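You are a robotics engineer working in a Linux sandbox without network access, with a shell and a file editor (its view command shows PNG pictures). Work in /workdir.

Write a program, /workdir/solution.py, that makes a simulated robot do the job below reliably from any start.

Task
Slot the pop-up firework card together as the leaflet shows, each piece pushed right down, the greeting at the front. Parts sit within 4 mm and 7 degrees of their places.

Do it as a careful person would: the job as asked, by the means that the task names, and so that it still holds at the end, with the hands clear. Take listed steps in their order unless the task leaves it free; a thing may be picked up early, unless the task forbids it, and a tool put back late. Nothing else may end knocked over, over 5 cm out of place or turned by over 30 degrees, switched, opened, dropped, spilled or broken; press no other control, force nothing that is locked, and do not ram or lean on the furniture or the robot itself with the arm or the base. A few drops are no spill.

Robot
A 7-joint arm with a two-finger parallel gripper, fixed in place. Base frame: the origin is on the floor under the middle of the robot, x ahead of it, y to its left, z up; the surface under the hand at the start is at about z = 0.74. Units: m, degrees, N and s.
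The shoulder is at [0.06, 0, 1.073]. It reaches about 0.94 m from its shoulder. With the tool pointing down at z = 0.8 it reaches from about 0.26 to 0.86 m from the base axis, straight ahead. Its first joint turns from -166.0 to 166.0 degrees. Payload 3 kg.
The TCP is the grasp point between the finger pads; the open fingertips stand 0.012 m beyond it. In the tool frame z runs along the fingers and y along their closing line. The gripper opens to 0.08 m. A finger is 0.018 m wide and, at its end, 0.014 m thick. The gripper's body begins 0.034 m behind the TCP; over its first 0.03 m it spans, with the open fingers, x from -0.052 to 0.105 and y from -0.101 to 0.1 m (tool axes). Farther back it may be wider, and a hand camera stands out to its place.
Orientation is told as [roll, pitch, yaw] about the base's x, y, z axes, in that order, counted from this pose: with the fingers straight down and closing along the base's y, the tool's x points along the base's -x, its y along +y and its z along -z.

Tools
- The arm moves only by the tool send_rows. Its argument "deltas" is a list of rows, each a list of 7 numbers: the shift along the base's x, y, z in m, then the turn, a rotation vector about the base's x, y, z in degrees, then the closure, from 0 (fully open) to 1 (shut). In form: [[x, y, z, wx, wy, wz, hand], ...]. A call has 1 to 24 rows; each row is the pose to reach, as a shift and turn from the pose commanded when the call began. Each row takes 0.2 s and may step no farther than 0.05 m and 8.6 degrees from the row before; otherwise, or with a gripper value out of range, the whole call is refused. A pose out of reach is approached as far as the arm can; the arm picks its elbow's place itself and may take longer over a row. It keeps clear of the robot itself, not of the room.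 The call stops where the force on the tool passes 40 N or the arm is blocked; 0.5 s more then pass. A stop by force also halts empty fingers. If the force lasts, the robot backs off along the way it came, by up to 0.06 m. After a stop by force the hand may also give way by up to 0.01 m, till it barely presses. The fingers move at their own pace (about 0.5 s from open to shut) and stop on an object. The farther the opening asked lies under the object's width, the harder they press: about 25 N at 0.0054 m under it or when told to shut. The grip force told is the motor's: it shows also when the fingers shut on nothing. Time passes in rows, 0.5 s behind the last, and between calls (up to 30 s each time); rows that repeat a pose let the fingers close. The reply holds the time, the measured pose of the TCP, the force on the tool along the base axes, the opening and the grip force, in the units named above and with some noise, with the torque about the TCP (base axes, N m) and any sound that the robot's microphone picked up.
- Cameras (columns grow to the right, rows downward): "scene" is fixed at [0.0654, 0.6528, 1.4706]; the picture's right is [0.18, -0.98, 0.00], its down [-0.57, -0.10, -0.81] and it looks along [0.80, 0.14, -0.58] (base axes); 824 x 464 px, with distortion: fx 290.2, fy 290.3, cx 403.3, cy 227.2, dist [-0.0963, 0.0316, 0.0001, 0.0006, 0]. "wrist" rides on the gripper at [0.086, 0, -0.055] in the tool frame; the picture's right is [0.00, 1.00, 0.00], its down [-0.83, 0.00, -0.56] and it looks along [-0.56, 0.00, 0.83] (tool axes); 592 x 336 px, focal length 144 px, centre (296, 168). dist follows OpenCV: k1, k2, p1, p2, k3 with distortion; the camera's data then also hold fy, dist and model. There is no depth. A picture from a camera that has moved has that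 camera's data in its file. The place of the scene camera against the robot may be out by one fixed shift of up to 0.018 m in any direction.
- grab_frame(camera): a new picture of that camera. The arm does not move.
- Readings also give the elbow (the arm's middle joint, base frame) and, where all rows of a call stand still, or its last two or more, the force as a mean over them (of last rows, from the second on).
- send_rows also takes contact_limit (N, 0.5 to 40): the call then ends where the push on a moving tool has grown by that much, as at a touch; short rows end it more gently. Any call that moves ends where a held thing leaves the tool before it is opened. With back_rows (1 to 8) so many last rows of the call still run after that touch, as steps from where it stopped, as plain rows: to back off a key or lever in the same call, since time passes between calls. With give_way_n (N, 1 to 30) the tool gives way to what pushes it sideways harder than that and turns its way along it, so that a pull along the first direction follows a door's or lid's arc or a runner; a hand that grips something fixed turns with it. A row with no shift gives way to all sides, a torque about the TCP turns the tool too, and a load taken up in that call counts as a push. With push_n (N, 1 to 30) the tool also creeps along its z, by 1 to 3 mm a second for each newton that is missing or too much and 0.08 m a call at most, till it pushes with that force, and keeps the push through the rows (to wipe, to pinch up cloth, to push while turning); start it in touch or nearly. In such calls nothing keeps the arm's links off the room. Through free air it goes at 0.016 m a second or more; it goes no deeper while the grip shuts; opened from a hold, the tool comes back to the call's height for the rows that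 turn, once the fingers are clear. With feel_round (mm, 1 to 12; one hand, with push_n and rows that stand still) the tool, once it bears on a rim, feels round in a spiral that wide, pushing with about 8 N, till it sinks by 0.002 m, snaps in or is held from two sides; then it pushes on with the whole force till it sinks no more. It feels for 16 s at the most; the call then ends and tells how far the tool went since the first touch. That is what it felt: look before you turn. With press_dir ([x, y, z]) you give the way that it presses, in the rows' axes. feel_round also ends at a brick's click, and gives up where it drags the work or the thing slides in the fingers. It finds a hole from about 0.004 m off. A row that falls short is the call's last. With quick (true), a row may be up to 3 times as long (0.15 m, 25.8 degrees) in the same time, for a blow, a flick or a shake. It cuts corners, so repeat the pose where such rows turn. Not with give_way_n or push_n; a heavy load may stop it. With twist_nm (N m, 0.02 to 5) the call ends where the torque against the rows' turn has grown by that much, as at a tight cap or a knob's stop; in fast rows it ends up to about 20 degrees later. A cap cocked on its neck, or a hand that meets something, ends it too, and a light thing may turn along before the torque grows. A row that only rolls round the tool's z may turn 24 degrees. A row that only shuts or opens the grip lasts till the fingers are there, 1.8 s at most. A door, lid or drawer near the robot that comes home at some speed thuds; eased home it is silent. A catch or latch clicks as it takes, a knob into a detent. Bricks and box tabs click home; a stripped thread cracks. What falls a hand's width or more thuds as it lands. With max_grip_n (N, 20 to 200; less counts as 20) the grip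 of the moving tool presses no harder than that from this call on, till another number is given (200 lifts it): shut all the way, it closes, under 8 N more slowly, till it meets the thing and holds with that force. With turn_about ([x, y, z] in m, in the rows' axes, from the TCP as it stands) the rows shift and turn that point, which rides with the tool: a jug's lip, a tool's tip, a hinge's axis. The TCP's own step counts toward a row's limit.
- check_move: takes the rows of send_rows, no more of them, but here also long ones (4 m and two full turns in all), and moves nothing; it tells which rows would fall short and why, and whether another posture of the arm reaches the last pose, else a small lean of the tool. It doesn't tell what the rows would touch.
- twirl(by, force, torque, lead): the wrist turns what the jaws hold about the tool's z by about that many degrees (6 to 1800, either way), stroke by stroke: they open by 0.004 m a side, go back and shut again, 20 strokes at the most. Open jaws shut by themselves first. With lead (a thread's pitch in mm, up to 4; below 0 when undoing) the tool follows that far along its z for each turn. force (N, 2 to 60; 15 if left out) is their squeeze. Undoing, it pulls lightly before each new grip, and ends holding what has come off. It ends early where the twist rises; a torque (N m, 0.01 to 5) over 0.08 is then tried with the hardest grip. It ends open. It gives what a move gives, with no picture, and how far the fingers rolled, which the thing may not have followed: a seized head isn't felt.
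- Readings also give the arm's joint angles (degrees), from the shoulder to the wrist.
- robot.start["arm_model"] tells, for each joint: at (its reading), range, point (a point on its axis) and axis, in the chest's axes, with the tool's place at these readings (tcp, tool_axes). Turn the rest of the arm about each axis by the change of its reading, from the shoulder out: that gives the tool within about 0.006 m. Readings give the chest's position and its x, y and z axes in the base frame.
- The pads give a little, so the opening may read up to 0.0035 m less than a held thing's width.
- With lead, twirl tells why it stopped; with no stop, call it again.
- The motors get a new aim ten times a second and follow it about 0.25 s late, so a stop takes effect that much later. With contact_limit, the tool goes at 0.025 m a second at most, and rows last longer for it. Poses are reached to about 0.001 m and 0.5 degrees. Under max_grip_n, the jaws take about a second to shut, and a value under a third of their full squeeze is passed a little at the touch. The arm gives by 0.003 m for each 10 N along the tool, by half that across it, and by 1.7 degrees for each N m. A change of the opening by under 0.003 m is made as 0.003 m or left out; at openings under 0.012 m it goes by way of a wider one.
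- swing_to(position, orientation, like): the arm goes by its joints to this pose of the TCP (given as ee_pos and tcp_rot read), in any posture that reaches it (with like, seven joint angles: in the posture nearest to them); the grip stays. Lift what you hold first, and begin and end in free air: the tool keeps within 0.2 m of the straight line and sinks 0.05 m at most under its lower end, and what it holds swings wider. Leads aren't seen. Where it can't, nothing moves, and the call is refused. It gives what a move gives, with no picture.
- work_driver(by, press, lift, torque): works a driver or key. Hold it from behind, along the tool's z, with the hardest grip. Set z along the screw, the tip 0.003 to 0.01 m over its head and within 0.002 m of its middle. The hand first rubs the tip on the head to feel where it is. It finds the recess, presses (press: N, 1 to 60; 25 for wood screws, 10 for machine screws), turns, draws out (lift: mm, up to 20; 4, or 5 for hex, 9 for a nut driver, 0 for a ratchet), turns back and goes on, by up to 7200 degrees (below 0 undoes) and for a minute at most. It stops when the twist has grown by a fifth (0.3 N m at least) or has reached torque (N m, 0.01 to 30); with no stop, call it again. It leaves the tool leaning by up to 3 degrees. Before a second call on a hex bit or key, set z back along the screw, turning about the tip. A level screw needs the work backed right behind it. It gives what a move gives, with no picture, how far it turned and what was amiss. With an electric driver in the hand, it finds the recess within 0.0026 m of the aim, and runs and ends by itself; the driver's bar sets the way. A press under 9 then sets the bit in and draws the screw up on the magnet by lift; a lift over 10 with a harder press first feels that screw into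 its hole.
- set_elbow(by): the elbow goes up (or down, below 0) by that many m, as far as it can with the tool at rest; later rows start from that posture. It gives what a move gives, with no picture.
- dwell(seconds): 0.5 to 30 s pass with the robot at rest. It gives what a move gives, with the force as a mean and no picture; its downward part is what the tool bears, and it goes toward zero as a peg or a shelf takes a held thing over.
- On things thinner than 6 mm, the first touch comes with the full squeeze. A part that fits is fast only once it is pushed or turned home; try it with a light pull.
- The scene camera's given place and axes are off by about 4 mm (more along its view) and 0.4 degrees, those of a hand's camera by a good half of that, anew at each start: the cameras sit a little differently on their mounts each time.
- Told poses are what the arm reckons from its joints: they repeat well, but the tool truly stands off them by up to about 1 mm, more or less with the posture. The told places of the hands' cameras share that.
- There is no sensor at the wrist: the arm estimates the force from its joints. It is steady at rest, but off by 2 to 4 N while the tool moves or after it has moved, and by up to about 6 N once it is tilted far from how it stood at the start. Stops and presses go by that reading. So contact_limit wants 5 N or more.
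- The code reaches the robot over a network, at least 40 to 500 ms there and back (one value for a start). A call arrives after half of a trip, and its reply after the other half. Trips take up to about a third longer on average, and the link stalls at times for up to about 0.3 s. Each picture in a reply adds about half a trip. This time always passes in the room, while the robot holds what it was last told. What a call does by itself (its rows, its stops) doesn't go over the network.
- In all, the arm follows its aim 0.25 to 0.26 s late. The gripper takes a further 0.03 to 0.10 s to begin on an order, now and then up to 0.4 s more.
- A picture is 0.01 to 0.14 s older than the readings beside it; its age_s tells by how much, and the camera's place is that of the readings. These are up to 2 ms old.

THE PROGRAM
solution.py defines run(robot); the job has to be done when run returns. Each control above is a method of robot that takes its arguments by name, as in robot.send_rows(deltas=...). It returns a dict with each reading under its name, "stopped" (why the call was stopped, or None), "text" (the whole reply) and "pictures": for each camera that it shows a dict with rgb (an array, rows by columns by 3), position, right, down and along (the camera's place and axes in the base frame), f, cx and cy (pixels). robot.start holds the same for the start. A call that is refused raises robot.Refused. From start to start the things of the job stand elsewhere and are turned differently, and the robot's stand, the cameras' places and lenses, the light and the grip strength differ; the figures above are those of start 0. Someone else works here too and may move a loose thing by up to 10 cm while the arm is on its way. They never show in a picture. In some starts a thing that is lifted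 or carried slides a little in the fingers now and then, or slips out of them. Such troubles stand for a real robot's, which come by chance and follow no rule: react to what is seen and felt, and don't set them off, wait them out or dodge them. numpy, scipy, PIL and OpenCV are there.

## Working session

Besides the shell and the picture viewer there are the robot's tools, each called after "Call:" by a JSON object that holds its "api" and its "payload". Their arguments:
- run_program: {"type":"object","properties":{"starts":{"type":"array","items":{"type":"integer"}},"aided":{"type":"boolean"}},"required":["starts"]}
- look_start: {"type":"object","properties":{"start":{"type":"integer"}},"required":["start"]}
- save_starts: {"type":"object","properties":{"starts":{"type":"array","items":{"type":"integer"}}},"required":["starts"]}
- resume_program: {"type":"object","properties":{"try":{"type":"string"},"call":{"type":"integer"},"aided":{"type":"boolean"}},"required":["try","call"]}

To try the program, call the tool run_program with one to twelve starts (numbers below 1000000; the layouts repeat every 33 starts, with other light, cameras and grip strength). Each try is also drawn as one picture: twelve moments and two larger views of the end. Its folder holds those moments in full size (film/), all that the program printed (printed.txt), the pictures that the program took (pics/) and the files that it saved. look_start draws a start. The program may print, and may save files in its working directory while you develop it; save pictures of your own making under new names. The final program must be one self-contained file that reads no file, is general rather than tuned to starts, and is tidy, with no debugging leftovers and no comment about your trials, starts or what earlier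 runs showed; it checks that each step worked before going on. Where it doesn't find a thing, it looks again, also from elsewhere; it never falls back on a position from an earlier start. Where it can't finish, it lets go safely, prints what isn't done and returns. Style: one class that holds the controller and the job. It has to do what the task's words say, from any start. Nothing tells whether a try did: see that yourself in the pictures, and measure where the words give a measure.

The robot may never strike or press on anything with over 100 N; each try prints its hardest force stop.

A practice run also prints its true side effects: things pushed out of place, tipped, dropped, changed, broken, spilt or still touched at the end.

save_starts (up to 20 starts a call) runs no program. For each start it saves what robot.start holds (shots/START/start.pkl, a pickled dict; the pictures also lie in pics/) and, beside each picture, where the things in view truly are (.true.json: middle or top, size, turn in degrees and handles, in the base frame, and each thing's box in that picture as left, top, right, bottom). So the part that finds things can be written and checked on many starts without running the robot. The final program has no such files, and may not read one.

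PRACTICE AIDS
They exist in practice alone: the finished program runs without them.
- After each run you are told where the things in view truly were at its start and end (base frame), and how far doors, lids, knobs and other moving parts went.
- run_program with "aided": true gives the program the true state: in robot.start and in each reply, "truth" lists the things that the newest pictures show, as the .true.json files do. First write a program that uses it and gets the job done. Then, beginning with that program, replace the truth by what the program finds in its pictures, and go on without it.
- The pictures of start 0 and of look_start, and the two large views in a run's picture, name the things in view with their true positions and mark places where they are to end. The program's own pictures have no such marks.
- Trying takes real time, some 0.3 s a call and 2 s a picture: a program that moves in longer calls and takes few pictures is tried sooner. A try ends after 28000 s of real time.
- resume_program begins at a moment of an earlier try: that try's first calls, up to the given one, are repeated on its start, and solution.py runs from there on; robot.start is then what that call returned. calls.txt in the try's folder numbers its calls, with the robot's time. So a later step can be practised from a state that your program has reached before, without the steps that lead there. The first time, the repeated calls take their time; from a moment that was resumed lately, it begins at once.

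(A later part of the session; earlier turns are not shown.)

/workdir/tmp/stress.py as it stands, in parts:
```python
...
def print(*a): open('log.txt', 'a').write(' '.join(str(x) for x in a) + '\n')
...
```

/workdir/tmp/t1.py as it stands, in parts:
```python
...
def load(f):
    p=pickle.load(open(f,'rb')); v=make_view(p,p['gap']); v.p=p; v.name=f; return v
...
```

```bash
cd /workdir; sed -n 860,1400p core.py
```

```text
                continue
            angles = np.array([0, 0, holder.pose[2] + piece.turn])
            point = self.grip_point(piece, holder.pose, piece.home) + MM * heading(angles[2]) * (holder is self.board)
            self.go(point + 0.028 * UP, angles)
            if self.move(point, angles, step=5 * MM, contact_limit=8):
                if 1.5 * MM < self.fingers(0) < 5 * MM:
                    foot = turned(self.angles).inv().apply(to_world(holder.pose, piece.home) - self.tcp)
                    self.held, foot[1] = piece, 0
                    self.nudge(0.032 * UP, 6)
                    return foot
            self.fingers(opening)
            self.go(self.tcp + 0.045 * UP, self.angles, step=0.01)
        raise RuntimeError(f"the {piece.name} could not be picked up")

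    def carry(self, goal, angles):
        """Takes the held piece straight to a pose, no higher than it must, and slowly where it goes face first."""
        load, blocks = np.vstack([hand_points(3), self.foot + self.held.contour[:, 0]]), self.blocks()
        level = 14 * MM + max(p[2] + sunk(p + r.apply(load), blocks, 6 * MM) for p, r in self.path_to(goal, angles, 8 * MM, 5))
        way = goal - self.tcp
        step = 0.025 / (1 + 1.5 * abs(way @ heading(angles[2] + 90)) / max(np.linalg.norm(way), MM))
        self.rise(level)
        self.go([*goal[:2], max(level, goal[2])], angles, step=step, turn=5)
        if level > goal[2] + 2 * MM:
            self.go(goal, angles)

    def bring(self, piece):
        """Carries the held piece low over its board, a cut-out in front of its row, to the edge next to the base."""
        holder = piece.holder
        here = to_local(holder.pose, self.tcp)
        edge = np.sign(to_local(holder.pose, np.r_[self.base.pose[:2], 0])[0]) * (holder.boxes[0][1, 0] - 17 * MM)
        if holder is self.board:
            here[1] -= 20 * MM
            self.go(to_world(holder.pose, here), self.angles, step=0.01)
        if piece is not self.backdrop:
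            self.go(to_world(holder.pose, [edge, *here[1:]]), self.angles, step=0.025 if holder is self.board else 0.01)

    def approach(self, piece, point, angles):
        """Carries the held piece in over the base's side wall, a cut-out behind those of its row, to a point over the card."""
        here, there = to_local(self.base.pose, [self.tcp, point])
        lane = there + [0, 18 * MM * (piece in self.cutouts), 0]
        gate = 82 * MM + piece.width / 2 * (piece not in self.struts)
        if abs(here[0]) > gate:
            self.carry(to_world(self.base.pose, [np.sign(here[0]) * gate, lane[1], 66 * MM - self.foot[2]]), angles)
        if np.linalg.norm(here[:2] - there[:2]) > 0.02:
            self.carry(to_world(self.base.pose, lane), angles)
        if np.linalg.norm(self.tcp - point) > 2 * MM:
            self.go(point, angles, step=0.01)

    def hand_pose(self, piece, foot, pitch, above, lean=0.0):
        """The hand's pose that holds a piece this far above its seat, leaning forward about the middle of its joint."""
        upright = turned((-lean, 0, self.base.pose[2] + piece.turn))
        hand = upright * turned((0, -pitch, 0))
        joint = to_world(self.base.pose, piece.slot + JOINT + above * UP)
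        return joint - upright.apply(JOINT) - hand.apply(foot), hand.as_euler("xyz", degrees=True)

    def put(self, piece):
        """Lowers the held piece into its slots, presses it home and lets go."""
        foot, pitch = self.foot, 0.0
        tries = [(1, 0), (1, 0), (0, 0), (1, 1), (1, -1), (0, 1), (0, -1), (1, 2), (1, -2), (1, 0)]
        for _ in range(len(tries)):
            point, angles = self.hand_pose(piece, foot, pitch, 38 * MM + 0.3 * min(piece.height, 0.12))
            self.approach(piece, point - 0.03 * heading(angles[2]) * (piece is self.backdrop), angles)
            view = self.look()
            if not self.track(self.base, view):
                continue
            trust, aside = tries.pop(0)
            forward, up, pitch = trust * find_slide(view, self.mount, self.tcp, self.angles, piece, self.foot)
            foot = turned((0, pitch, 0)).apply(self.foot) + [forward + aside * MM, 0, up]
            if self.insert(piece, foot, pitch):
                self.held, piece.placed, piece.lost = None, True, None
                self.fingers(13 * MM)
                self.nudge(0.025 * UP, 5)
                return
            self.nudge(0.03 * UP, 6)
        raise RuntimeError(f"the {piece.name} does not go into its slots")

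    def insert(self, piece, foot, pitch):
        """Lines the foot up on the way down, then goes on without corrections, which would only shake it."""
        def miss():
            joint = foot + turned((0, pitch, 0)).apply(JOINT)
            return to_world(self.base.pose, piece.slot + JOINT) - self.tcp - turned(self.angles).apply(joint)

        self.go(*self.hand_pose(piece, foot, pitch, 40 * MM, piece.lean))
        for _ in range(6):
            if not self.nudge(np.r_[0.5 * miss()[:2], -3 * MM], contact_limit=6):
                return False
        if not self.nudge((miss()[2] + 2 * MM) * UP, 12, contact_limit=6):
            return False
        pressed = self.touch()
        seated = pressed > 0 and miss()[2] > -4 * MM
        self.nudge((pressed + 0.6 * MM) * UP, 2)
        return seated

    def touch(self, lag=1.6 * MM):
        """Feels its way down until the hand lags so far behind its aim, and gives that lag, or 0 where nothing is met."""
        start = self.tcp[2]
        for i in range(1, 19):
            self.nudge(-0.6 * MM * UP)
            pressed = self.tcp[2] - (start - 0.6 * MM * i)
            if pressed > lag:
                return pressed
        return 0.0

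    # Standing leaning pieces up

    def inspect(self):
        """For each piece that should stand out of the card, how well its top shows and how far off it is."""
        self.fingers(WIDE)
        views = [self.look_at(self.base.pose, self.base.pose[2] + 90 + turn, back, height)
                 for turn, back, height in ((-35, 0.075, 0.95), (35, 0.075, 0.95), (0, 0.06, 0.95))]
        self.track(self.base, views[-1])
        return [(piece, *find_top(views, self.mount, self.base.pose, piece.slot, piece)) for piece in self.pieces[3:] if piece.placed]

    def lead(self, piece, off):
        """Sets the shut fingertips on top of a piece in the card, and leads that top by friction to where it should rest.

        The hand leans forward, away from the higher rows behind. Tells whether the piece sits right down.
        """
        angles = np.array([0, -10 if piece.height < 0.1 else -4, self.base.pose[2] + 90])
        start = off * piece.height / (piece.height - 0.7 * HEAD)
        goal = [0, -0.02 * piece.lean * piece.height, 0]
        top = to_world(self.base.pose, piece.slot + piece.height * UP + start + np.array([-5 * np.sign(off[0]), -3, 0]) * MM)
        point = top + turned(angles).apply(12 * MM * UP)
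        self.fingers(0)
        down = self.feel_down(point, angles, lag=0.85 * MM) > 0 and self.tcp[2] < point[2] + 2.5 * MM
        self.nudge(turned((0, 0, self.base.pose[2])).apply(goal - start), 14, contact_limit=8)
        self.nudge(4 * MM * UP, 8)
        self.nudge(0.025 * UP, 4)
        return down

    def stands_well(self, piece, off):
        """Whether a piece whose top is this far off still has its middle and its tilt within the task's limits."""
        x, y = off[:2] / MM
        if piece is self.backdrop:
            return abs(y) < 6
        if piece.height > 0.1:
            return abs(x) < 2.6 and y < 6
        return abs(x) < 3.2 or (piece.height < 0.07 and -2.5 < y < 3.3)

    def tidy(self):
        """Straightens what leans too far in the play of its slots, and checks the finished card.

        A cut-out rests best leaning forward against its strut: there friction keeps it from tipping sideways.
        """
        for _ in range(20):
            tops = self.inspect()
            missing = [piece.name for piece, score, _ in tops if score < 0.3]
            if missing:
                raise RuntimeError(f"the {missing[0]} does not show in its place")
            askew = [(piece, off) for piece, _, off in tops if not self.stands_well(piece, off)]
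            if not askew:
                return
            self.lead(*askew[0])
        raise RuntimeError("some pieces still lean in their slots")

    # Picking up a fallen piece

    def blocks(self):
        """The boxes that the hand has to keep clear of."""
        blocks = [(thing.pose, corners) for thing in (self.base, self.board, self.rack) for corners in thing.boxes]
        for piece in self.pieces:
            if piece.lost is None and piece is not self.held:
                pose, place = self.where(piece)
                half = np.abs(heading(piece.turn)) * piece.width / 2 + np.abs(heading(piece.turn + 90)) * 5 * MM
                blocks.append((pose, place + np.array([-half, half + (piece.height + 2 * MM) * UP])))
        return blocks

    def faces(self, piece, sign):
        """The faces of all other things, each with whether it may be mistaken for this sign of a piece."""
        walls = faces_of(self.base.pose, self.base.boxes[0])[:4] + faces_of(self.base.pose, self.base.boxes[0] * [1, 1, 0])[4:]
        faces = [(face, piece is self.backdrop) for face in walls]
        faces += [(face, False) for thing in (self.board, self.rack) for corners in thing.boxes for face in faces_of(thing.pose, corners)]
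        for other in self.pieces:
            if other.lost is None:
                pose, place = self.where(other)
                lean = turned((4 * (other.placed and other.lean > 0), 0, 0)) * turned((0, 0, other.turn))
                same = self.backdrop in (piece, other) or other.name.split()[1:] == piece.name.split()[1:]
                faces.append((to_world(pose, place + lean.apply(other.corners)), same and (other in self.struts) == (piece in self.struts)))
        return faces

    def spot(self, piece, views, centre):
        """How well a fallen piece shows in these views, the place of its foot and its rotation."""
        finds = [(score * (1.3 if sign.upright else 1), foot, turn) for sign in piece.signs
                 for score, foot, turn in [find_loose(views, self.mount, sign, centre, self.faces(piece, sign))]]
        return max(finds, key=lambda find: find[0])

    def refresh(self, views, centre):
        """Updates the poses of the things near a centre, which work on a fallen piece may have shifted."""
        for thing in (self.base, self.board, self.rack):
            if distance(thing.pose, thing.boxes[0], np.r_[centre[:2], 0]) < 0.06:
                fits = [fit(thing, thing.pose, views, self.mount, rough=rough) for rough in ((), (12, 8, 4))]
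                pose, _, share = max(fits, key=lambda result: result[2])
                if share > 0.55:
                    thing.pose = pose

    def seek(self, piece):
        """Looks for a fallen piece from all sides; gives the place of its foot and its rotation, or None."""
        centres = [piece.lost, to_world(piece.holder.pose, [0, -0.1, 0]), self.base.pose, piece.holder.pose]
        height = 0.99 if piece is self.backdrop else 0.925
        self.fingers(WIDE)
        for _ in range(6):
            centre = centres.pop(0)
            views = [self.look_at(centre, self.azimuth(centre) + turn, 0.06, height) for turn in range(-80, 171, 50)]
            self.refresh(views, centre)
            score, foot, turn = self.spot(piece, views, centre)
            middle = foot + turn.apply(piece.height / 2 * UP)
            if score > 0.3 and np.linalg.norm(middle[:2] - centre[:2]) < 0.06:
                piece.lost = middle
                return self.settled(piece, foot, turn)
            centres = [middle] * int(score > 0.25) + centres + [centre]
        return None

    def settled(self, piece, foot, turn):
        """The pose of a piece that lies about level, set flat on what is under it."""
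        along = turn.apply(UP)
        if abs(turn.apply([0, 1, 0])[2]) < 0.99 or abs(along[2]) > 0.07 + 0.1 * (piece.height < 0.03):
            return foot, turn
        flat = turned((90, 0, 90 + np.degrees(np.arctan2(along[1], along[0]))))
        place = foot + piece.height / 2 * (along - flat.apply(UP))
        rise = sunk(place + flat.apply(piece.contour[:, 0]), self.blocks()) + 1.5 * MM
        return (place + rise * UP, flat) if abs(rise) < 5.5 * MM else (foot, turn)

    def grips(self, piece, foot, turn):
        """The grips on a fallen piece that keep clear of everything, first those that bring it nearest to upright."""
        blocks, found = self.blocks(), []
        for (rank, (x, z, axis, width)), side, most in itertools.product(enumerate(piece.holds), (1, -1), (0, 12, 25)):
            line, spot = side * turn.as_matrix()[:, axis], foot + turn.apply([x, 0, z]) * MM
            slope, yaw = np.degrees(np.arcsin(np.clip(line[2], -1, 1))), np.degrees(np.arctan2(line[1], line[0])) - 90
            roll = np.clip(slope, -most, most)
            if abs(slope - roll) > (12 if axis == 2 else 32) or abs(slope) < most - 8 or not -95 < self.wrist_turn(spot, yaw) < 185:
                continue
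            righted = Rotation.from_rotvec((axis == 1) * (roll - slope) * heading(yaw), degrees=True) * turn
            base, up = spot - righted.apply([x, 0, z]) * MM, righted.apply(UP)
            if axis == 2:
                base, up = base + piece.height / 2 * up, np.sign(righted.apply([0, 1, 0])[2]) * righted.apply([0, 1, 0])
            spot = spot - width / 2 * MM * np.sin(np.radians(abs(slope - roll))) * UP
            hand, frame = hand_points(width), turned((roll, 0, yaw))
            level = np.clip(-in_hand(spot, frame, base, up)[1], -20, 40)
            for pitch, shift in itertools.product([level, *range(-20, 41, 10)], np.array([-2.5, 0, -6.5, 3, 6.5]) * MM):
                axes = frame * turned((0, pitch, 0))
                tcp = spot - axes.apply([shift, 0, -4 * MM])
                tcp += max(sunk(tcp + axes.apply(hand), blocks), 0) * UP
                local = axes.inv().apply(np.vstack([spot, foot + turn.apply(piece.contour[:, 0])]) - tcp)
                bite = min(local[0, 2] + 12 * MM, 6 * MM)
                if bite < -0.5 * MM or abs(local[0, 0]) > 7.5 * MM or local[:, 2].max() > BODY - 3 * MM:
                    continue
                held, upright = in_hand(tcp, axes, base, up)
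                point, angles = self.stand_pose(held, upright)
                ready = axis == 1 and abs(upright) < 1 and held[2] < piece.depth - piece.height + 3 * MM
                stands = -22 < upright < 75 and sunk(point + turned(angles).apply(hand), blocks) < -3 * MM
                merit = (20 * ready + 10 * (stands and axis != 2) + bite / MM - 0.5 * rank - 0.02 * abs(pitch)
                         - 0.05 * abs(slope - roll) - 100 * abs(shift + 2.5 * MM * ready))
                found.append(Record(merit=merit, tcp=tcp, angles=axes.as_euler("xyz", degrees=True), opening=(width + 12) * MM,
                                    axis=axis, base=base, up=up, ready=ready, stands=stands, side=side))
        return found

    def scoops(self, piece, foot, turn):
        """The grips with a rolled hand on a lying piece's free top edge, which the lower finger lifts as it closes."""
        def along(angle):
            return np.cos(np.radians(angle)) * heading(way) + np.sin(np.radians(angle)) * UP

        across, _, up = turn.as_matrix().T
        way, slope = np.degrees([np.arctan2(up[1], up[0]), np.arcsin(np.clip(up[2], -1, 1))])
        opening = min(1.3 * piece.height, WIDE)
        blocks, hand, found = self.blocks(), hand_points(opening / MM, 0), []
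        offsets = np.arange(-24, 25, 6) * MM if piece is self.backdrop else [0]
        for x, roll, side, bite in itertools.product(offsets, np.arange(25, 56, 2.5), (1, -1), np.array([14, 11, 8]) * MM):
            askew = 90 - roll - slope - np.degrees(opening / 2 / piece.height)
            angles, out = np.array([-side * roll, 0, way - 90 * side]), along(90 - roll)
            tcp = foot + x * across + piece.height * up + (opening / 2 - 4 * MM) * along(180 - roll) + (12 * MM - bite) * out
            if (abs(across[2]) < 0.25 and -10 < askew < 22 and -95 < self.wrist_turn(tcp, angles[2]) < 185
                    and sunk(tcp + turned(angles).apply(hand), blocks) < 0):
                merit = 17 - 0.2 * abs(askew) + 0.4 * bite / MM - 30 * abs(x) + 20 * x * across @ heading(angles[2])
                base = tcp - x * across - (piece.height + 12 * MM - bite) * out
                found.append(Record(merit=merit, tcp=tcp, angles=angles, opening=opening, axis=1, base=base, up=out, ready=True))
        return found

    def landed(self, piece, foot, turn):
        """Where a piece has fallen into a free slot of its kind, presses it home there and tells so."""
        joint, head = (to_local(self.base.pose, foot + turn.apply(z)) - z for z in (JOINT, (piece.height - 0.7 * HEAD) * UP))
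        square = abs(turn.apply([0, 1, 0]) @ heading(self.base.pose[2] + piece.turn + 90)) > 0.98 and turn.apply(UP)[2] > 0.98
        for other in self.struts if piece in self.struts else [piece]:
            if square and not other.placed and np.abs(joint - other.slot).max() < 4.5 * MM:
                piece.slot, other.slot = other.slot, piece.slot
                piece.placed = self.lead(piece, (head - piece.slot) * [1, 1, 0])
                piece.lost = None if piece.placed else piece.lost
                return piece.placed
        return False

    def recover(self, piece):
        """Works a fallen piece step by step into a pose in which it can be taken upright by its faces.

        Gives the place of its foot in the hand's frame, or None where the hand can't get at it.
        """
        missed = 0
        for _ in range(14):
            pose = self.seek(piece)
            if pose is None or self.landed(piece, *pose):
                return None
            grips = sorted(self.grips(piece, *pose) + self.scoops(piece, *pose), key=lambda grip: -grip.merit)
            grip = next((grip for grip in grips[missed:120:4] if self.reaches(grip.tcp, grip.angles)), None)
            if grip is None or missed > 1:
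                missed = 0
                if not (self.shove if piece is self.backdrop else self.drag)(piece, *pose) and grip is None:
                    return None
                continue
            missed = 0 if self.pick(piece, grip) else missed + 1
            if self.held:
                foot, pitch = in_hand(self.tcp, turned(self.angles), grip.base, grip.up)
                self.move(self.tcp + 0.03 * (turned(self.angles).apply(UP) if grip.ready else UP), self.angles, step=5 * MM)
                if grip.ready:
                    return foot
                if grip.axis == 2:
                    self.lay_on_wall(piece, foot, pitch, grip.side)
                else:
                    self.set_down(piece, foot, pitch, grip.stands)
            self.let_go(grip.opening)
        return None

    def pick(self, piece, grip):
        """Feels its way into a grip on a fallen piece and closes the fingers, gently where they meet its edges."""
        out = turned(grip.angles).apply(UP) if grip.axis == 1 and abs(grip.angles[0]) > 5 else UP
        self.fingers(grip.opening)
        self.travel(grip.tcp + 0.03 * out, grip.angles)
        self.move(grip.tcp + 6 * MM * out, grip.angles, step=5 * MM, contact_limit=6)
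        self.move(grip.tcp - 2 * MM * out * (not grip.ready), grip.angles, step=1 * MM, contact_limit=6)
        self.opening = 0
        self.send([np.zeros(6)] * 6, max_grip_n=200 if grip.ready else 20)
        if 1.5 * MM < self.state["finger_gap"] < (6 * MM if grip.axis == 1 else grip.opening - 9 * MM):
            self.held = piece
        return self.held is not None

    def feel_down(self, point, angles, height=CLEAR, lag=1.6 * MM):
        """Goes to a point where the hand or what it holds should touch down, and gives the lag with which it presses."""
        self.travel(point + 0.03 * UP, angles, height)
        self.move(point + 6 * MM * UP, angles, step=5 * MM, contact_limit=6)
        self.move(point + 2.5 * MM * UP, angles, step=1 * MM, contact_limit=6)
        return self.touch(lag)

    def drag(self, piece, foot, turn):
        """Sets the shut fingertips on a lying piece that can't be gripped, and draws it to where there is more room."""
        blocks, hand, contour = self.blocks(), hand_points(0), foot + turn.apply(piece.contour[:, 0])
        spots = [foot + turn.apply([x, 0, z]) * MM for x, z, axis, width in piece.holds if axis != 1 and width > 20]
        normal = turn.apply([0, 1, 0])
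        if not spots or abs(normal[2]) < 0.5 or distance(self.base.pose, self.base.boxes[0], piece.lost) < 0:
            return False
        shifts = []
        for way, length in itertools.product(range(0, 360, 10), np.arange(20, 121, 20) * MM):
            shift = length * heading(way)
            if self.on_table(piece.lost + shift) > -20 * MM and self.radius(piece.lost + shift) < REACH - 0.03 and all(
                    sunk(contour + t * shift, blocks) < max(sunk(contour, blocks), 0) + 3 * MM for t in np.linspace(0, 1, 8)[1:]):
                rooms = [min(distance(pose, corners, spot + shift) - 70 * MM * (corners[1, 2] > 45 * MM) for pose, corners in blocks)
                         for spot in spots]
                shifts.append((min(max(rooms), 40 * MM) - 0.1 * length, shift))
        for _, shift in sorted(shifts, key=lambda option: -option[0])[:12]:
            for pitch, spot, yaw in itertools.product((0, 15, -15), spots, turn.as_euler("xyz", degrees=True)[2] + np.arange(0, 360, 45)):
                angles, tips = (0, pitch, yaw), turned((0, pitch, yaw)).apply(hand)
                tcp = spot + 1.5 * MM * UP - tips[tips[:, 2] < tips[:, 2].min() + 0.1 * MM].mean(0)
                free = all(sunk(tcp + t * shift + tips, blocks) < 0 for t in np.linspace(0, 1, 6))
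                if free and -90 < self.wrist_turn(spot, yaw) < 180 and self.reaches(tcp, angles):
                    self.fingers(0)
                    self.feel_down(tcp, angles)
                    self.nudge(shift, 20, push_n=6, press_dir=[0, 0, -1])
                    self.nudge(0.02 * UP, 4)
                    piece.lost = piece.lost + shift
                    self.let_go(20 * MM)
                    return True
        return False

    def shove(self, piece, foot, turn):
        """Pushes a sheet that lies flat on something toward its foot, with two fingertips, until its top edge tips up."""
        blocks, contour = self.blocks(), foot + turn.apply(piece.contour[:, 0])
        across, _, up = turn.as_matrix().T
        middle = piece.lost + np.linspace(-0.5, 0.5, 25)[:, None] * piece.width * across
        borne = [length for length in np.arange(0, 0.16, 2 * MM) if sunk(middle - length * up, blocks) > -4 * MM]
        shift = -(max(borne, default=0) + 8 * MM) * up
        if abs(up[2]) > 0.1 or foot[2] < TABLE + 8 * MM or sunk(contour + shift, blocks) > 2 * MM:
            return False
        for x, opening, turn_by in itertools.product(np.array([0, 6, -6, 12, -12]) * MM, (46, 34, 60, 22), (0, 180)):
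            angles = (0, 0, np.degrees(np.arctan2(up[1], up[0])) + turn_by)
            tcp, hand = foot + (piece.height + 16 * MM) * up + x * across + 6 * MM * UP, turned(angles).apply(hand_points(opening, 0))
            free = all(sunk(tcp + t * (shift - 7 * MM * up) + hand, blocks) < 0 for t in np.linspace(0, 1, 9))
            if free and -90 < self.wrist_turn(tcp, angles[2]) < 180 and self.reaches(tcp + shift, angles):
                self.fingers(opening * MM)
                self.travel(tcp + 0.03 * UP, angles)
                if self.move(tcp, angles, step=2 * MM, contact_limit=6):
                    self.move(tcp + shift - 7 * MM * up, angles, step=4 * MM, contact_limit=6)
                    self.nudge(0.02 * up, 4)
                    piece.lost = piece.lost + shift
                self.let_go(20 * MM)
                return True
        return False

    def stand_pose(self, foot, pitch):
        angles = np.array([0, pitch, self.board.pose[2] + 180])
        return to_world(self.board.pose, STAND) - turned(angles).apply(foot), angles

    def set_down(self, piece, foot, pitch, upright):
        """Takes the held piece to the free place beside the board and lowers it until it touches the table."""
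        point, angles = self.stand_pose(foot, pitch)
        if not upright:
            angles = np.array([0, np.clip(wrap(pitch - 90, 180), -20, 40), self.board.pose[2] + 90 * np.sign(pitch)])
            contour = turned(angles).apply(foot + turned((0, -pitch, 0)).apply(piece.contour[:, 0]))
            point = to_world(self.board.pose, LAY) - contour[np.argmax(piece.contour[:, 0, 2])] + heading(self.board.pose[2] - 90) * HEAD
            point += sunk(point + np.vstack([contour - 1.5 * MM * UP, turned(angles).apply(hand_points(3))]), []) * UP
        self.nudge(self.feel_down(point, angles, 1.0) * UP)
        piece.lost = self.tcp

    def lay_on_wall(self, piece, middle, pitch, side):
        """Lays a strut, held flat with its top to this side, on the base's front wall, with that top jutting out."""
        angles = np.array([0, pitch, self.base.pose[2] + 90 + 90 * side])
        point = to_world(self.base.pose, np.array([0, -58.5, 51.5]) * MM) - turned(angles).apply(middle)
        self.travel(point + 0.08 * UP, angles)
        self.track(self.base, self.look())
        piece.lost = to_world(self.base.pose, np.array([0, -58.5, 51.5]) * MM)
        self.nudge(self.feel_down(piece.lost - turned(angles).apply(middle), angles) * UP)

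    def let_go(self, opening):
        """Opens the fingers and draws them back, up and upright."""
        self.held, self.opening = None, min(max(opening, self.state["finger_gap"] + 12 * MM), WIDE)
        self.send([np.zeros(6)] * 4, max_grip_n=200)
        self.move(self.tcp + turned(self.angles).apply(0.04 * UP), self.angles, step=0.01)
        self.rise(CLEAR)
        self.go(self.tcp, [0, 0, self.angles[2]])

    # The job

    def install(self, piece):
        for _ in range(4):
            try:
                foot = self.take(piece) if piece.lost is None else self.recover(piece)
                if foot is not None:
                    self.foot = foot
                    if piece.lost is None:
                        self.bring(piece)
                    self.put(piece)
                return
            except LookupError as trouble:
                print(f"Trouble: {trouble}.")

    def complete(self, pieces):
        """Installs the pieces up to the end of one step of the leaflet, and checks by sight that they have stayed in."""
        for _ in range(3):
            for piece in pieces:
                if not piece.placed:
                    self.install(piece)
            for piece, score, _ in self.inspect() if len(pieces) > len(self.struts) else []:
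                if score < 0.27:
                    piece.placed, piece.lost = False, to_world(self.base.pose, piece.slot)
            if all(piece.placed for piece in pieces):
                return
        raise RuntimeError("a fallen piece could not be picked up")

    def build(self):
        self.survey()
        self.read_colours()
        self.hull = ConvexHull(np.vstack([outline(t, t.pose) for t in (self.base, self.board, self.rack)])[:, :2]).equations
        homes = [(holder, holder.pose.copy()) for holder in (self.board, self.rack)]
        self.face_front()
        for count in (3, 6, 9, 12, 13):
            self.complete(self.pieces[:count])
        for holder, home in homes:
            if np.linalg.norm(holder.pose[:2] - home[:2]) > 25 * MM:
                self.shift(holder, lambda: home)
        self.tidy()

    def withdraw(self):
        """Sets down what the hand still holds, and takes the hand clear of everything."""
        for step in (lambda: self.held and self.set_down(self.held, self.foot, 0, True), lambda: self.let_go(min(self.state['finger_gap'] + 12 * MM, WIDE))):
            try:
                step()
            except (RuntimeError, LookupError, self.robot.Refused) as trouble:
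                print(f"While withdrawing: {trouble}.")

    def run(self):
        try:
            self.build()
        except (RuntimeError, self.robot.Refused) as trouble:
            print(f"Not finished: {trouble}.")
            print("Not in the card:", ", ".join(piece.name for piece in self.pieces if not piece.placed) or "nothing")
        self.withdraw()


def run(robot):
    CardBuilder(robot).run()
```

```bash
cd /workdir; cat dev.py; cat tmp/stress.py; cat tmp/ss.py; cat mk.py
```

```text
# ---- development logging ----
import pickle, time, traceback
np.set_printoptions(suppress=True, linewidth=200, precision=3)
_Core = CardBuilder
import builtins
def print(*a):
    line = ' '.join(str(x) for x in a); open('log.txt', 'a').write(line + '\n')
    if line.startswith(('Not', 'FINAL', 'Trace')): builtins.print(line)
_fs = find_slide
def find_slide(*a):
    r = _fs(*a); print('   slide', (np.array(r[:3]) * [1e3, 1e3, 1]).round(2), *r[3:]); return r
_fl = find_loose; LAST = [0]
def find_loose(*a):
    r = _fl(*a); LAST.append(r[0]); print('   loose', r[0], r[1]); return r
class CardBuilder(_Core):
    quiet = ''; n = 0; tag = 'survey'; truth = None; calls = 0
    def send(self, rows, **k):
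        self.calls += 1
        try: r = super().send(rows, **k)
        except LookupError: print('! slip at call', self.calls + self.n, self.tag, (to_local(self.board.pose, self.tcp) * 1e3).round()); raise
        self.trace.append((self.tag, rows[-1], self.state['ee_pos'], self.state['tcp_rot'], self.state['wrist_force'], self.state['finger_gap'], self.state['clock']))
        if not r: print('   STOP', self.state['stopped'][:70], self.tcp, self.state['wrist_force'])
        if 'sound' in self.state or 'heard' in self.state['text']: print('   SOUND', [l for l in self.state['text'].split('\n') if 'sound' in l or 'heard' in l])
        return r
    def look(self):
        o = self.robot.grab_frame(camera='wrist'); p = dict(o['pictures']['wrist'])
        self.truth = o.get('truth')
        p.update(ee=self.state['ee_pos'], rot=self.state['tcp_rot'], gap=self.state['finger_gap'], truth=self.truth, tag=self.tag, mount=self.mount,
                 poses=[t.pose for t in (self.base, self.board, self.rack)], held=self.held and self.held.name, foot=self.foot)
        pickle.dump(p, open('v%03d.pkl' % self.n, 'wb')); self.n += 1
        return make_view(p, p['gap'])
    def err(self, thing):
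        for t in self.truth or []:
            if t['name'].endswith(thing.name): return ((thing.pose - [*t['centre'][:2], t['yaw']]) * [1e3, 1e3, 0]).round(1)[:2], float(round(wrap(thing.pose[2] - t['yaw']), 1))
    def track(self, thing, view, *a):
        old = thing.pose.copy(); sh = fit(thing, thing.pose, [view], self.mount)[2]
        r = super().track(thing, view, *a)
        print('  track v%03d' % (self.n - 1), thing.name, r, '%.2f' % sh, ((thing.pose - old) * [1e3, 1e3, 1]).round(2), self.err(thing) or ''); return r
    def locate(self, thing, *a):
        r = super().locate(thing, *a); print(' locate', thing.name, r, thing.pose, r and self.err(thing)); return r
    def calibrate(self):
        r = super().calibrate(); print(' mount', self.mount * [1e3, 1e3, 1e3, 1, 1, 1]); return r
    def greeting(self, s):
        r = super().greeting(s); print(' greeting', s, round(r, 3)); return r
    def slide(self, thing, spot, turn, opening, goal, lift):
        print(' slide', thing.name, thing.pose, '->', goal, spot, turn); self.tag = 'slide'; return super().slide(thing, spot, turn, opening, goal, lift)
    def card(self):
        if not self.truth: return ''
        o = {}; st = []; bd = ''
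        for t in self.truth:
            x, y, z = to_local(self.base.pose, t['centre']) * 1e3
            if abs(x) > 70 or abs(y) > 70 or z > 110: continue
            if 'firework' in t['name']:
                c = round(x / 40); r = ['short', 'medium', 'tall'].index(t['name'].split()[0]); o[r, c] = (x - 40 * c, y + 39 - 26 * r, t['tilt'])
            if 'strut' in t['name']: st.append((round(x), round(y), t['tilt']))
            if 'backd' in t['name']: bd = 'bd %+.0f,%+.0f/%d' % (x, y - 39, t['tilt'])
        return ' '.join('%d,%d/%d' % s for s in sorted(st)) + ' | ' + ' '.join('%+.0f,%+.0f/%d' % o[k] for k in sorted(o)) + ' ' + bd
    def take(self, piece):
        self.tag = 'take ' + piece.name; self.save(piece)
        print(piece.name, 'clock', self.state['clock'], 'call', self.calls + self.n)
        return super().take(piece)
    def save(self, piece):
        pickle.dump(dict(mount=self.mount, poses=[t.pose for t in (self.base, self.board, self.rack)], homes=[p.home for p in self.pieces], placed=[p.placed for p in self.pieces], hull=self.hull, opening=self.opening, call=self.calls + self.n), open('state%02d.pk' % self.pieces.index(piece) if False else 'state%02d.pk' % [p.name for p in self.pieces].index(piece.name), 'wb'))
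    def insert(self, piece, foot, pitch, *a):
        self.tag = 'insert ' + piece.name; r = super().insert(piece, foot, pitch, *a)
        p, ang = self.hand_pose(piece, foot, pitch, 0, piece.lean)
        print('   insert', r, 'off', ((to_local(self.base.pose, self.tcp) - to_local(self.base.pose, p)) * 1e3).round(1), wrap(self.angles - ang).round(1), self.state['wrist_force']); return r
    def put(self, piece, *a):
        self.tag = 'put ' + piece.name; r = super().put(piece, *a)
        if self.truth: self.tag = 'after'; self.look(); print('   CARD', self.card())
        return r
    def nearest(self, piece, c):
        ts = [t for t in self.truth or [] if (piece.name.split()[0] + ' fire' if 'cut' in piece.name else piece.name.split()[-1][:5]) in t['name']]
        return min(ts, key=lambda t: np.linalg.norm(np.array(t['centre']) - c), default=None)
    def seek(self, piece):
        self.tag = 'seek ' + piece.name; r = super().seek(piece)
        if r is None: print('! seek v%d' % (self.n - 1), 'NOT FOUND', [(to_local(self.base.pose, t['centre']) * 1e3).round() for t in [self.nearest(piece, piece.lost)] if t]); return r
        foot, turn = r; c = foot + turn.apply(piece.height / 2 * UP); x, y, z = turn.as_matrix().T
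        t = self.nearest(piece, c)
        print('! seek v%d c%d' % (self.n - 1, self.calls + self.n), '/'.join('%.2f' % x for x in LAST[-len(piece.signs):]), (to_local(self.base.pose, c) * 1e3).round(), 'yaw %d roll %d tilt %d' % (wrap(np.degrees(np.arctan2(x[1], x[0])) - self.base.pose[2], 180), np.degrees(np.arcsin(np.clip(x[2], -1, 1))), np.degrees(np.arccos(np.clip(z[2], -1, 1)))),
              *(['err', ((c - t['centre']) * 1e3).round(), t['tilt']] if t else [])); return r
    def reaches(self, *a):
        self.calls += 1; return super().reaches(*a)
    def pick(self, piece, g):
        self.tag = 'grip'; r = super().pick(piece, g)
        print('!  %s w%d rp %d,%d%s%s' % ('grip' if hasattr(g, 'side') else 'scoop', g.opening * 1e3 - 12, *g.angles[:2], ' ready' * bool(g.ready), ' stands' * bool(getattr(g, 'stands', 0))), 'ok' if r else 'MISSED %.1f' % (self.state['finger_gap'] * 1e3)); return r
    def drag(self, piece, *a):
        self.tag = 'drag'; c = piece.lost; r = super().drag(piece, *a); print('!  drag', r, ((to_local(self.base.pose, piece.lost) - to_local(self.base.pose, c)) * 1e3).round()); return r
    def shove(self, piece, *a):
        self.tag = 'shove'; c = piece.lost; r = super().shove(piece, *a); print('!  shove', r, ((to_local(self.rack.pose, piece.lost) - to_local(self.rack.pose, c)) * 1e3).round()); return r
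    def inspect(self):
        self.tag = 'inspect'; r = super().inspect(); print(self.quiet + 'HEADS', ' '.join('%.2f(%+.1f,%+.1f)' % (s, *(d[:2] * 1e3)) for _, s, d in r)); print(self.quiet + 'FINAL', self.card()); return r
    acts = []
    def lead(self, piece, off):
        self.tag = 'lead'; self.acts.append('l%d' % (self.pieces.index(piece) - 3)); r = super().lead(piece, off); print('! landed' if piece.lost is not None else ' lead', piece.name, (off * 1e3).round(1), r); return r
    def tidy(self):
        self.quiet = ' '; self.acts = []
        try: super().tidy()
        finally: print('FINAL', self.card(), '[' + ' '.join(self.acts) + ']')
    def run(self):
        self.trace = []
        try: super().run()
        except Exception: print(traceback.format_exc())
        pickle.dump(self.trace, open('trace.pk', 'wb')); print('cpu', time.process_time())

_Dev = CardBuilder
_print = print
def print(*a): open('log.txt', 'a').write(' '.join(str(x) for x in a) + '\n')
class CardBuilder(_Dev):
    fuse = None
    def send(self, rows, **k):
        if self.held and self.fuse is not None and self.held.lost is None and not self.tag.startswith('insert'):
            if self.fuse < len(rows):
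                n, self.fuse = self.fuse, None
                rows = [[*map(float, r), 1.0 if i < n else 0.9] for i, r in enumerate(list(rows)[:n + 3])]
                self.state = self.robot.send_rows(deltas=rows); self.state = self.robot.send_rows(deltas=[[0, 0, 0, 0, 0, 0, 0.9]] * 2); self.calls += 2
                piece, self.held = self.held, None; piece.lost = self.tcp; self.opening = 0.008
                print('! DROP', piece.name, 'call', self.calls + self.n, 'v', self.n, (to_local(self.base.pose, self.tcp) * 1e3).round())
                raise LookupError('dropped')
            self.fuse -= len(rows)
        return super().send(rows, **k)
    def take(self, piece):
        self.fuse = int(self.rng.integers(3, 23 if piece is self.backdrop else 31)) if self.rng.random() < SHARE[piece.name.split()[-1]] else None
        return super().take(piece)
    failed = []
    def complete(self, pieces):
        pieces = [p for p in pieces if p.name not in self.failed]
        try: super().complete(pieces)
        except (RuntimeError, self.robot.Refused) as e:
            print('! ERROR', e)
            if self.held:
                self.held.lost = self.tcp; self.rise(1.0); self.travel(to_world(self.board.pose, [-150, 60, 200] * np.array(MM)), self.angles, 1.0)
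            self.let_go(0.02)
            for p in pieces:
                if not p.placed and p.lost is not None:
                    print('! FAILED', p.name); self.failed.append(p.name)
                    if p in self.struts: self.failed += [q.name for q in self.pieces[3:] if q.slot[0] == p.slot[0] or q is self.backdrop]
    def tidy(self): self.inspect()
    def run(self):
        self.rng = np.random.default_rng(int(abs(self.tcp[0] * 1e4)) + int(self.robot.start['pictures']['wrist']['rgb'].sum() % 1000)); super().run()
SHARE = {'strut': 0.6, 'cut-out': 0.5, 'backdrop': 1}
"""One line per drop: what happened after it."""
import sys,re,glob
for d in sorted(sum([glob.glob('/workdir/runs/%s*'%a) for a in sys.argv[1:]],[])):
    print('==',d.split('/')[-1]); out=[]
    for l in open(d+'/log.txt'):
        l=re.sub(r' +',' ',re.sub(r'(\d)\.([ \]])',r'\1\2',l.strip())).replace(' cut-out','').replace('[ ','[')
        if l.startswith(('! DROP','! slip')): out.append([l[2:].replace(' call ',' c').replace(' v ',' v')])
        elif l.startswith(('! ERROR','! FAILED','Not','Trace')): out.append([l[:110]])
        elif l.startswith('FINAL'): last=l
        elif l.startswith('! seek'):
            m=re.match(r'! seek (v\d+) c\d+ (\S+) (\[.*?\]) yaw (\S+) roll (\S+) tilt (\S+)(?: err \[(.*?)\] (\d+))?',l)
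            if not out: out.append(['?'])
            if not m: out[-1].append(l[2:]); continue
            bad=m[7] and (max(abs(float(x)) for x in m[7].split())>4 or min(abs(int(m[6])-int(m[8])),abs(180-int(m[6])-int(m[8])) if int(m[6])<120 else 99)>12)
            out[-1].append('%s%s r%s t%s'%(m[1] if bad or len(out[-1])==1 else '',m[3],m[5],m[6])+(' BAD(%s %s t%s)'%(m[2],m[7],m[8]) if bad else ''))
        elif l.startswith('!') and out: out[-1].append(l[2:].replace(' rp ',' ').replace(' stands','S').replace(' ready','R'))
        elif 'insert False' in l:
            if not out: out.append(['?'])
            out[-1].append('X')
    for o in out: print(' ',' > '.join(o[:11])+(' ...%d > %s'%(len(o),o[-1]) if len(o)>11 else ''))
    if 'last' in dir(): print(' ',last); del last
"""mk.py rundir state exp.py : builds solution.py = core + dev + restored state + experiment"""
import sys, pickle, numpy as np
d, n, exp = sys.argv[1:4]
s = pickle.load(open('runs/%s/state%02d.pk' % (d, int(n)), 'rb'))
lit = repr({k: (np.array(v).tolist() if k != 'placed' else v) for k, v in s.items()})
open('solution.py', 'w').write(open('core.py').read() + open('dev.py').read() + '''
STATE = %s
_Dev = CardBuilder
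class CardBuilder(_Dev):
    def restore(self):
        self.mount = np.array(STATE['mount']); self.hull = np.array(STATE['hull']); self.opening = STATE['opening']
        for t, p in zip((self.base, self.board, self.rack), STATE['poses']): t.pose = np.array(p)
        for p, h, q in zip(self.pieces, STATE['homes'], STATE['placed']): p.home, p.placed = np.array(h), q
    def things(self, word=''):
        return [t for t in self.truth or [] if word in t['name']]
''' % lit + open(exp).read())
print('state call', s['call'])
```

```bash
cd /workdir/runs; ls 058_start43 | grep -v '^v' | head -30; tail -32 058_start43/log.txt | cut -c1-220; echo; tail -22 058_start43/calls.txt | cut -c1-260
```

```text
calls.txt
film
film.png
log.txt
pics
printed.txt
solution.py
state00.pk
state01.pk
state02.pk
state03.pk
state04.pk
state05.pk
state06.pk
state07.pk
state08.pk
state09.pk
state10.pk
trace.pk
   slide [-0.33 -0.04  0.17]
   insert True off [0.1 0.6 1. ] [ 0.1 -0.3  0.2] [1.8, -1.9, -1.1]
   CARD -40,1/0 -1,1/0 40,1/0 | -0,-0/0 +0,+1/0 -0,+1/0 -0,-3/5 +0,-2/5 -0,-2/5 
  track v054 base True 0.91 [0.49 0.69 0.32] (array([0.6, 0.7]), 0.2)
HEADS 0.49(-0.6,+2.0) 0.50(+1.6,+2.1) 0.49(+1.0,+1.7) 0.72(+0.5,-5.4) 0.56(+1.2,-4.1) 0.61(-0.9,-4.6)
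FINAL -40,0/0 -1,0/0 40,0/0 | -0,-1/0 -0,-0/0 -0,-0/0 -0,-3/5 +0,-3/5 -0,-3/5 
tall teal cut-out clock 617.8 call 389
 slide cut-out board [  0.387   0.625 316.399] -> [  0.377   0.607 316.399] [ 0.    -0.075  0.025] 90
  track v055 cut-out board True 0.85 [ 0.09 -0.08 -0.13] (array([0.7, 0.5]), 0.3)
  track v056 cut-out board True 0.84 [-0.24  0.58  0.19] (array([0.8, 0.6]), 0.4)
  track v057 cut-out board True 0.80 [ 0.65 -1.    0.01] (array([ 1.4, -0.4]), 0.4)
  track v058 base True 0.90 [ 0.27 -0.46 -0.04] (array([0.8, 0.3]), 0.2)
   slide [-0.2  -0.02  0.13]
   insert True off [ 0.4 -0.5  0. ] [-0.1 -0.3  0. ] [1.8, 0.3, 1.2]
   CARD -41,0/0 -1,0/0 40,0/0 | -2,+0/0 -0,+0/0 -1,-0/0 -1,-3/5 -0,-3/5 -1,-3/5 -0,-4/5 
tall pink cut-out clock 691.8 call 438
  track v060 cut-out board True 0.78 [-0.33  0.02  0.03] (array([ 1.1, -0.4]), 0.4)
! DROP tall pink cut-out call 450 v 61 [-124.  111.  151.]
Trouble: dropped.
   loose 0.5504471648798545 [0.46  0.599 0.773]
! seek v66 c465 0.55 [-144.  164.   18.] yaw -3 roll 8 tilt 104 err [2. 0. 1.] 106
!  drag True [ 32. -24.   0.]
   loose 0.5591611474907646 [0.453 0.589 0.78 ]
! seek v72 c546 0.56 [-136.  150.   22.] yaw -11 roll 6 tilt 108 err [ 1. -1.  2.] 109
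   STOP stopped in row 9: the force on the tool changed by as much as was aske [0.527 0.646 0.753] [-0.2, -3.0, 0.8]
!  grip w35 rp 0,0 ok
   STOP stopped in row 2: the force on the tool passed its limit at 150 N (the [0.517 0.636 0.761] [-1.1, -1.8, 3.2]
! ERROR the hand did not get to [0.526 0.646 1.   ]: stopped in row 2: the force on the tool passed its limit at 150 N (the readings are from after the stop); the commanded pose is now the measured one
Not finished: the hand did not get to [0.309 0.753 1.   ]: out of reach.
Not in the card: tall pink cut-out, tall yellow cut-out, backdrop
   SOUND ['heard: thud']
cpu 37.552395309

564 866.9 s send_rows
565 868.0 s send_rows
566 869.2 s send_rows
567 870.3 s send_rows
568 871.4 s send_rows
569 872.4 s send_rows
570 873.5 s send_rows
571 874.7 s send_rows
572 875.8 s send_rows
573 877.0 s send_rows
574 878.1 s send_rows
575 879.3 s send_rows
576 880.4 s send_rows
577 881.5 s send_rows
578 882.6 s send_rows
579 883.8 s send_rows
580 884.8 s send_rows
581 886.0 s send_rows
582 887.9 s send_rows
583 889.7 s send_rows
584 891.1 s send_rows
585 892.1 s send_rows
```

```bash
cd /workdir/runs; tail -14 058_start44/log.txt | cut -c1-220; echo; tail -22 058_start44/calls.txt | cut -c1-260; python3 - <<'E'
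import pickle,numpy as np
np.set_printoptions(suppress=True,precision=3,linewidth=200)
for d,n in (('058_start44',14),('058_start43',14)):
    t=pickle.load(open('/workdir/runs/%s/trace.pk'%d,'rb'))
    for r in t[-n:]: print(r[0],np.array(r[1]),r[2],r[3],r[4],r[5],r[6])
    print()
E
```

```text
! DROP tall pink cut-out call 466 v 69 [-113.   37.  172.]
Trouble: dropped.
   loose 0.4226964716765727 [0.534 0.407 0.751]
! seek v74 c481 0.42 [-109.   52.   44.] yaw -30 roll 51 tilt 55 err [-1.  0.  2.] 56
!  grip w3 rp 15,38 ok
   loose 0.3989575200090887 [0.275 0.577 0.751]
! seek v80 c517 0.40 [-461.  -52.   16.] yaw 1 roll 8 tilt 85 err [0. 0. 1.] 86
! ERROR the hand did not get to [0.2   0.492 0.81 ]: out of reach
! FAILED tall pink cut-out
tall yellow cut-out clock 746.2 call 526
! ERROR the hand did not get to [0.469 0.507 0.945]: out of reach
Not finished: the hand did not get to [0.54  0.246 0.95 ]: out of reach.
Not in the card: tall pink cut-out, tall yellow cut-out, backdrop
cpu 57.374090887

515 722.5 s grab_frame
516 724.8 s send_rows
517 724.9 s grab_frame
518 730.7 s check_move
519 732.0 s send_rows
520 732.8 s send_rows
521 738.0 s send_rows
522 739.5 s send_rows
523 740.9 s send_rows
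524 741.7 s send_rows
525 743.1 s send_rows
526 746.2 s send_rows
527 747.8 s send_rows
528 748.6 s send_rows
529 750.5 s send_rows
530 751.5 s send_rows
531 752.4 s send_rows
532 754.0 s send_rows
533 755.0 s send_rows
534 756.5 s send_rows
535 757.5 s send_rows
536 758.4 s send_rows
grip [0. 0. 0. 0. 0. 0.] [0.1995, 0.4923, 0.847] [-45.0, -0.1, 138.8] [0.1, -0.8, -0.5] 0.0799 740.9
grip [-0.019 -0.021  0.028  0.     0.     0.   ] [0.1989, 0.4918, 0.8475] [-45.0, -0.2, 138.8] [-0.1, -0.1, -1.3] 0.0799 741.7
grip [0.    0.    0.097 0.    0.    0.   ] [0.1984, 0.492, 0.9451] [-44.9, -0.2, 138.9] [0.3, -0.1, -2.7] 0.0799 743.1
grip [  0.      0.      0.    -33.96   29.373   0.078] [0.1984, 0.4907, 0.9445] [-22.8, -0.2, 138.9] [0.1, -0.5, -1.4] 0.0799 746.2
take tall yellow cut-out [0. 0. 0. 0. 0. 0.] [0.199, 0.4908, 0.9444] [-22.8, -0.2, 138.8] [-0.5, -1.0, -1.0] 0.0201 747.8
take tall yellow cut-out [  0.27    0.016   0.001 -17.172  15.001  -0.819] [0.2098, 0.4907, 0.9423] [-22.8, -0.2, 138.8] [0.5, -0.6, -0.7] 0.0201 748.6
take tall yellow cut-out [0. 0. 0. 0. 0. 0.] [0.2096, 0.4907, 0.9423] [-22.8, -0.2, 138.9] [0.3, -0.8, -0.7] 0.0323 750.5
take tall yellow cut-out [-0.01  -0.012  0.037 -0.     0.    -0.   ] [0.207, 0.4866, 0.9489] [-23.2, -0.6, 138.9] [1.4, -0.5, -1.6] 0.0323 751.5
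take tall yellow cut-out [  0.      0.      0.    -17.872  14.805   0.121] [0.207, 0.4866, 0.949] [-23.1, -0.5, 138.9] [1.3, -0.6, -1.5] 0.0323 752.4
inspect [0. 0. 0. 0. 0. 0.] [0.207, 0.4866, 0.949] [-23.1, -0.5, 138.9] [1.5, -0.6, -1.5] 0.0799 754.0
inspect [   0.333   -0.24     0.001    6.381   27.72  -124.027] [0.2219, 0.4748, 0.9468] [-22.5, -1.1, 133.2] [-0.4, 0.5, -0.8] 0.0799 755.0
inspect [0. 0. 0. 0. 0. 0.] [0.2218, 0.4749, 0.947] [-22.5, -1.1, 133.2] [-0.4, 0.5, -0.8] 0.0799 756.5
inspect [-0.011 -0.011  0.037  0.     0.     0.   ] [0.2196, 0.4712, 0.955] [-22.6, -1.1, 133.2] [-0.1, 0.0, -1.5] 0.0799 757.5
inspect [  0.      0.      0.    -16.262  15.731   0.217] [0.2197, 0.471, 0.9536] [-22.5, -1.1, 133.2] [0.4, -0.5, -0.8] 0.0799 758.4

grip [-0.    -0.    -0.001  0.     0.     0.   ] [0.2195, 0.6244, 0.8463] [0.0, 0.0, 136.4] [0.7, -0.2, -0.3] 0.0338 875.8
grip [-0.    -0.    -0.001  0.     0.     0.   ] [0.2195, 0.6244, 0.8465] [0.0, 0.0, 136.4] [0.6, -0.4, -0.3] 0.0338 877.0
grip [-0.    -0.    -0.001  0.     0.     0.   ] [0.2196, 0.6242, 0.8454] [0.0, 0.0, 136.4] [2.4, 0.8, -0.2] 0.0338 878.1
grip [-0.    -0.    -0.001  0.     0.     0.   ] [0.2197, 0.6244, 0.8444] [0.0, 0.0, 136.4] [1.8, 0.7, -0.5] 0.0338 879.3
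grip [-0.    -0.    -0.001  0.     0.     0.   ] [0.2197, 0.6244, 0.8446] [0.0, 0.0, 136.4] [1.8, 0.5, -0.3] 0.0338 880.4
grip [-0.    -0.    -0.001  0.     0.     0.   ] [0.2197, 0.6244, 0.8436] [0.0, 0.0, 136.4] [0.1, 0.1, 0.0] 0.0338 881.5
grip [-0.    -0.    -0.001  0.     0.     0.   ] [0.2197, 0.6244, 0.8436] [0.0, 0.0, 136.4] [0.1, 0.2, 0.0] 0.0338 882.6
grip [-0.    -0.    -0.001  0.     0.     0.   ] [0.2197, 0.6243, 0.8423] [0.0, 0.0, 136.4] [0.8, 0.0, -0.4] 0.0338 883.8
grip [-0.    -0.    -0.001  0.     0.     0.   ] [0.2197, 0.6243, 0.8423] [0.0, 0.0, 136.4] [0.8, -0.1, -0.5] 0.0338 884.8
grip [0. 0. 0. 0. 0. 0.] [0.2197, 0.6243, 0.8423] [0.0, 0.0, 136.4] [0.8, 0.0, -0.6] 0.0338 886.0
grip [0. 0. 0. 0. 0. 0.] [0.2196, 0.6243, 0.8411] [0.0, 0.0, 136.4] [0.9, 0.5, -1.1] 0.0458 887.9
grip [0.   0.   0.04 0.   0.   0.  ] [0.2193, 0.6238, 0.8817] [0.0, 0.0, 136.4] [0.4, 0.1, -1.7] 0.0458 889.7
grip [0.    0.    0.063 0.    0.    0.   ] [0.2198, 0.6248, 0.9449] [0.0, 0.0, 136.4] [-0.7, -1.5, -2.5] 0.0458 891.1
grip [0. 0. 0. 0. 0. 0.] [0.2198, 0.625, 0.9449] [0.0, 0.0, 136.4] [-0.4, -0.5, -1.8] 0.0458 892.1
```

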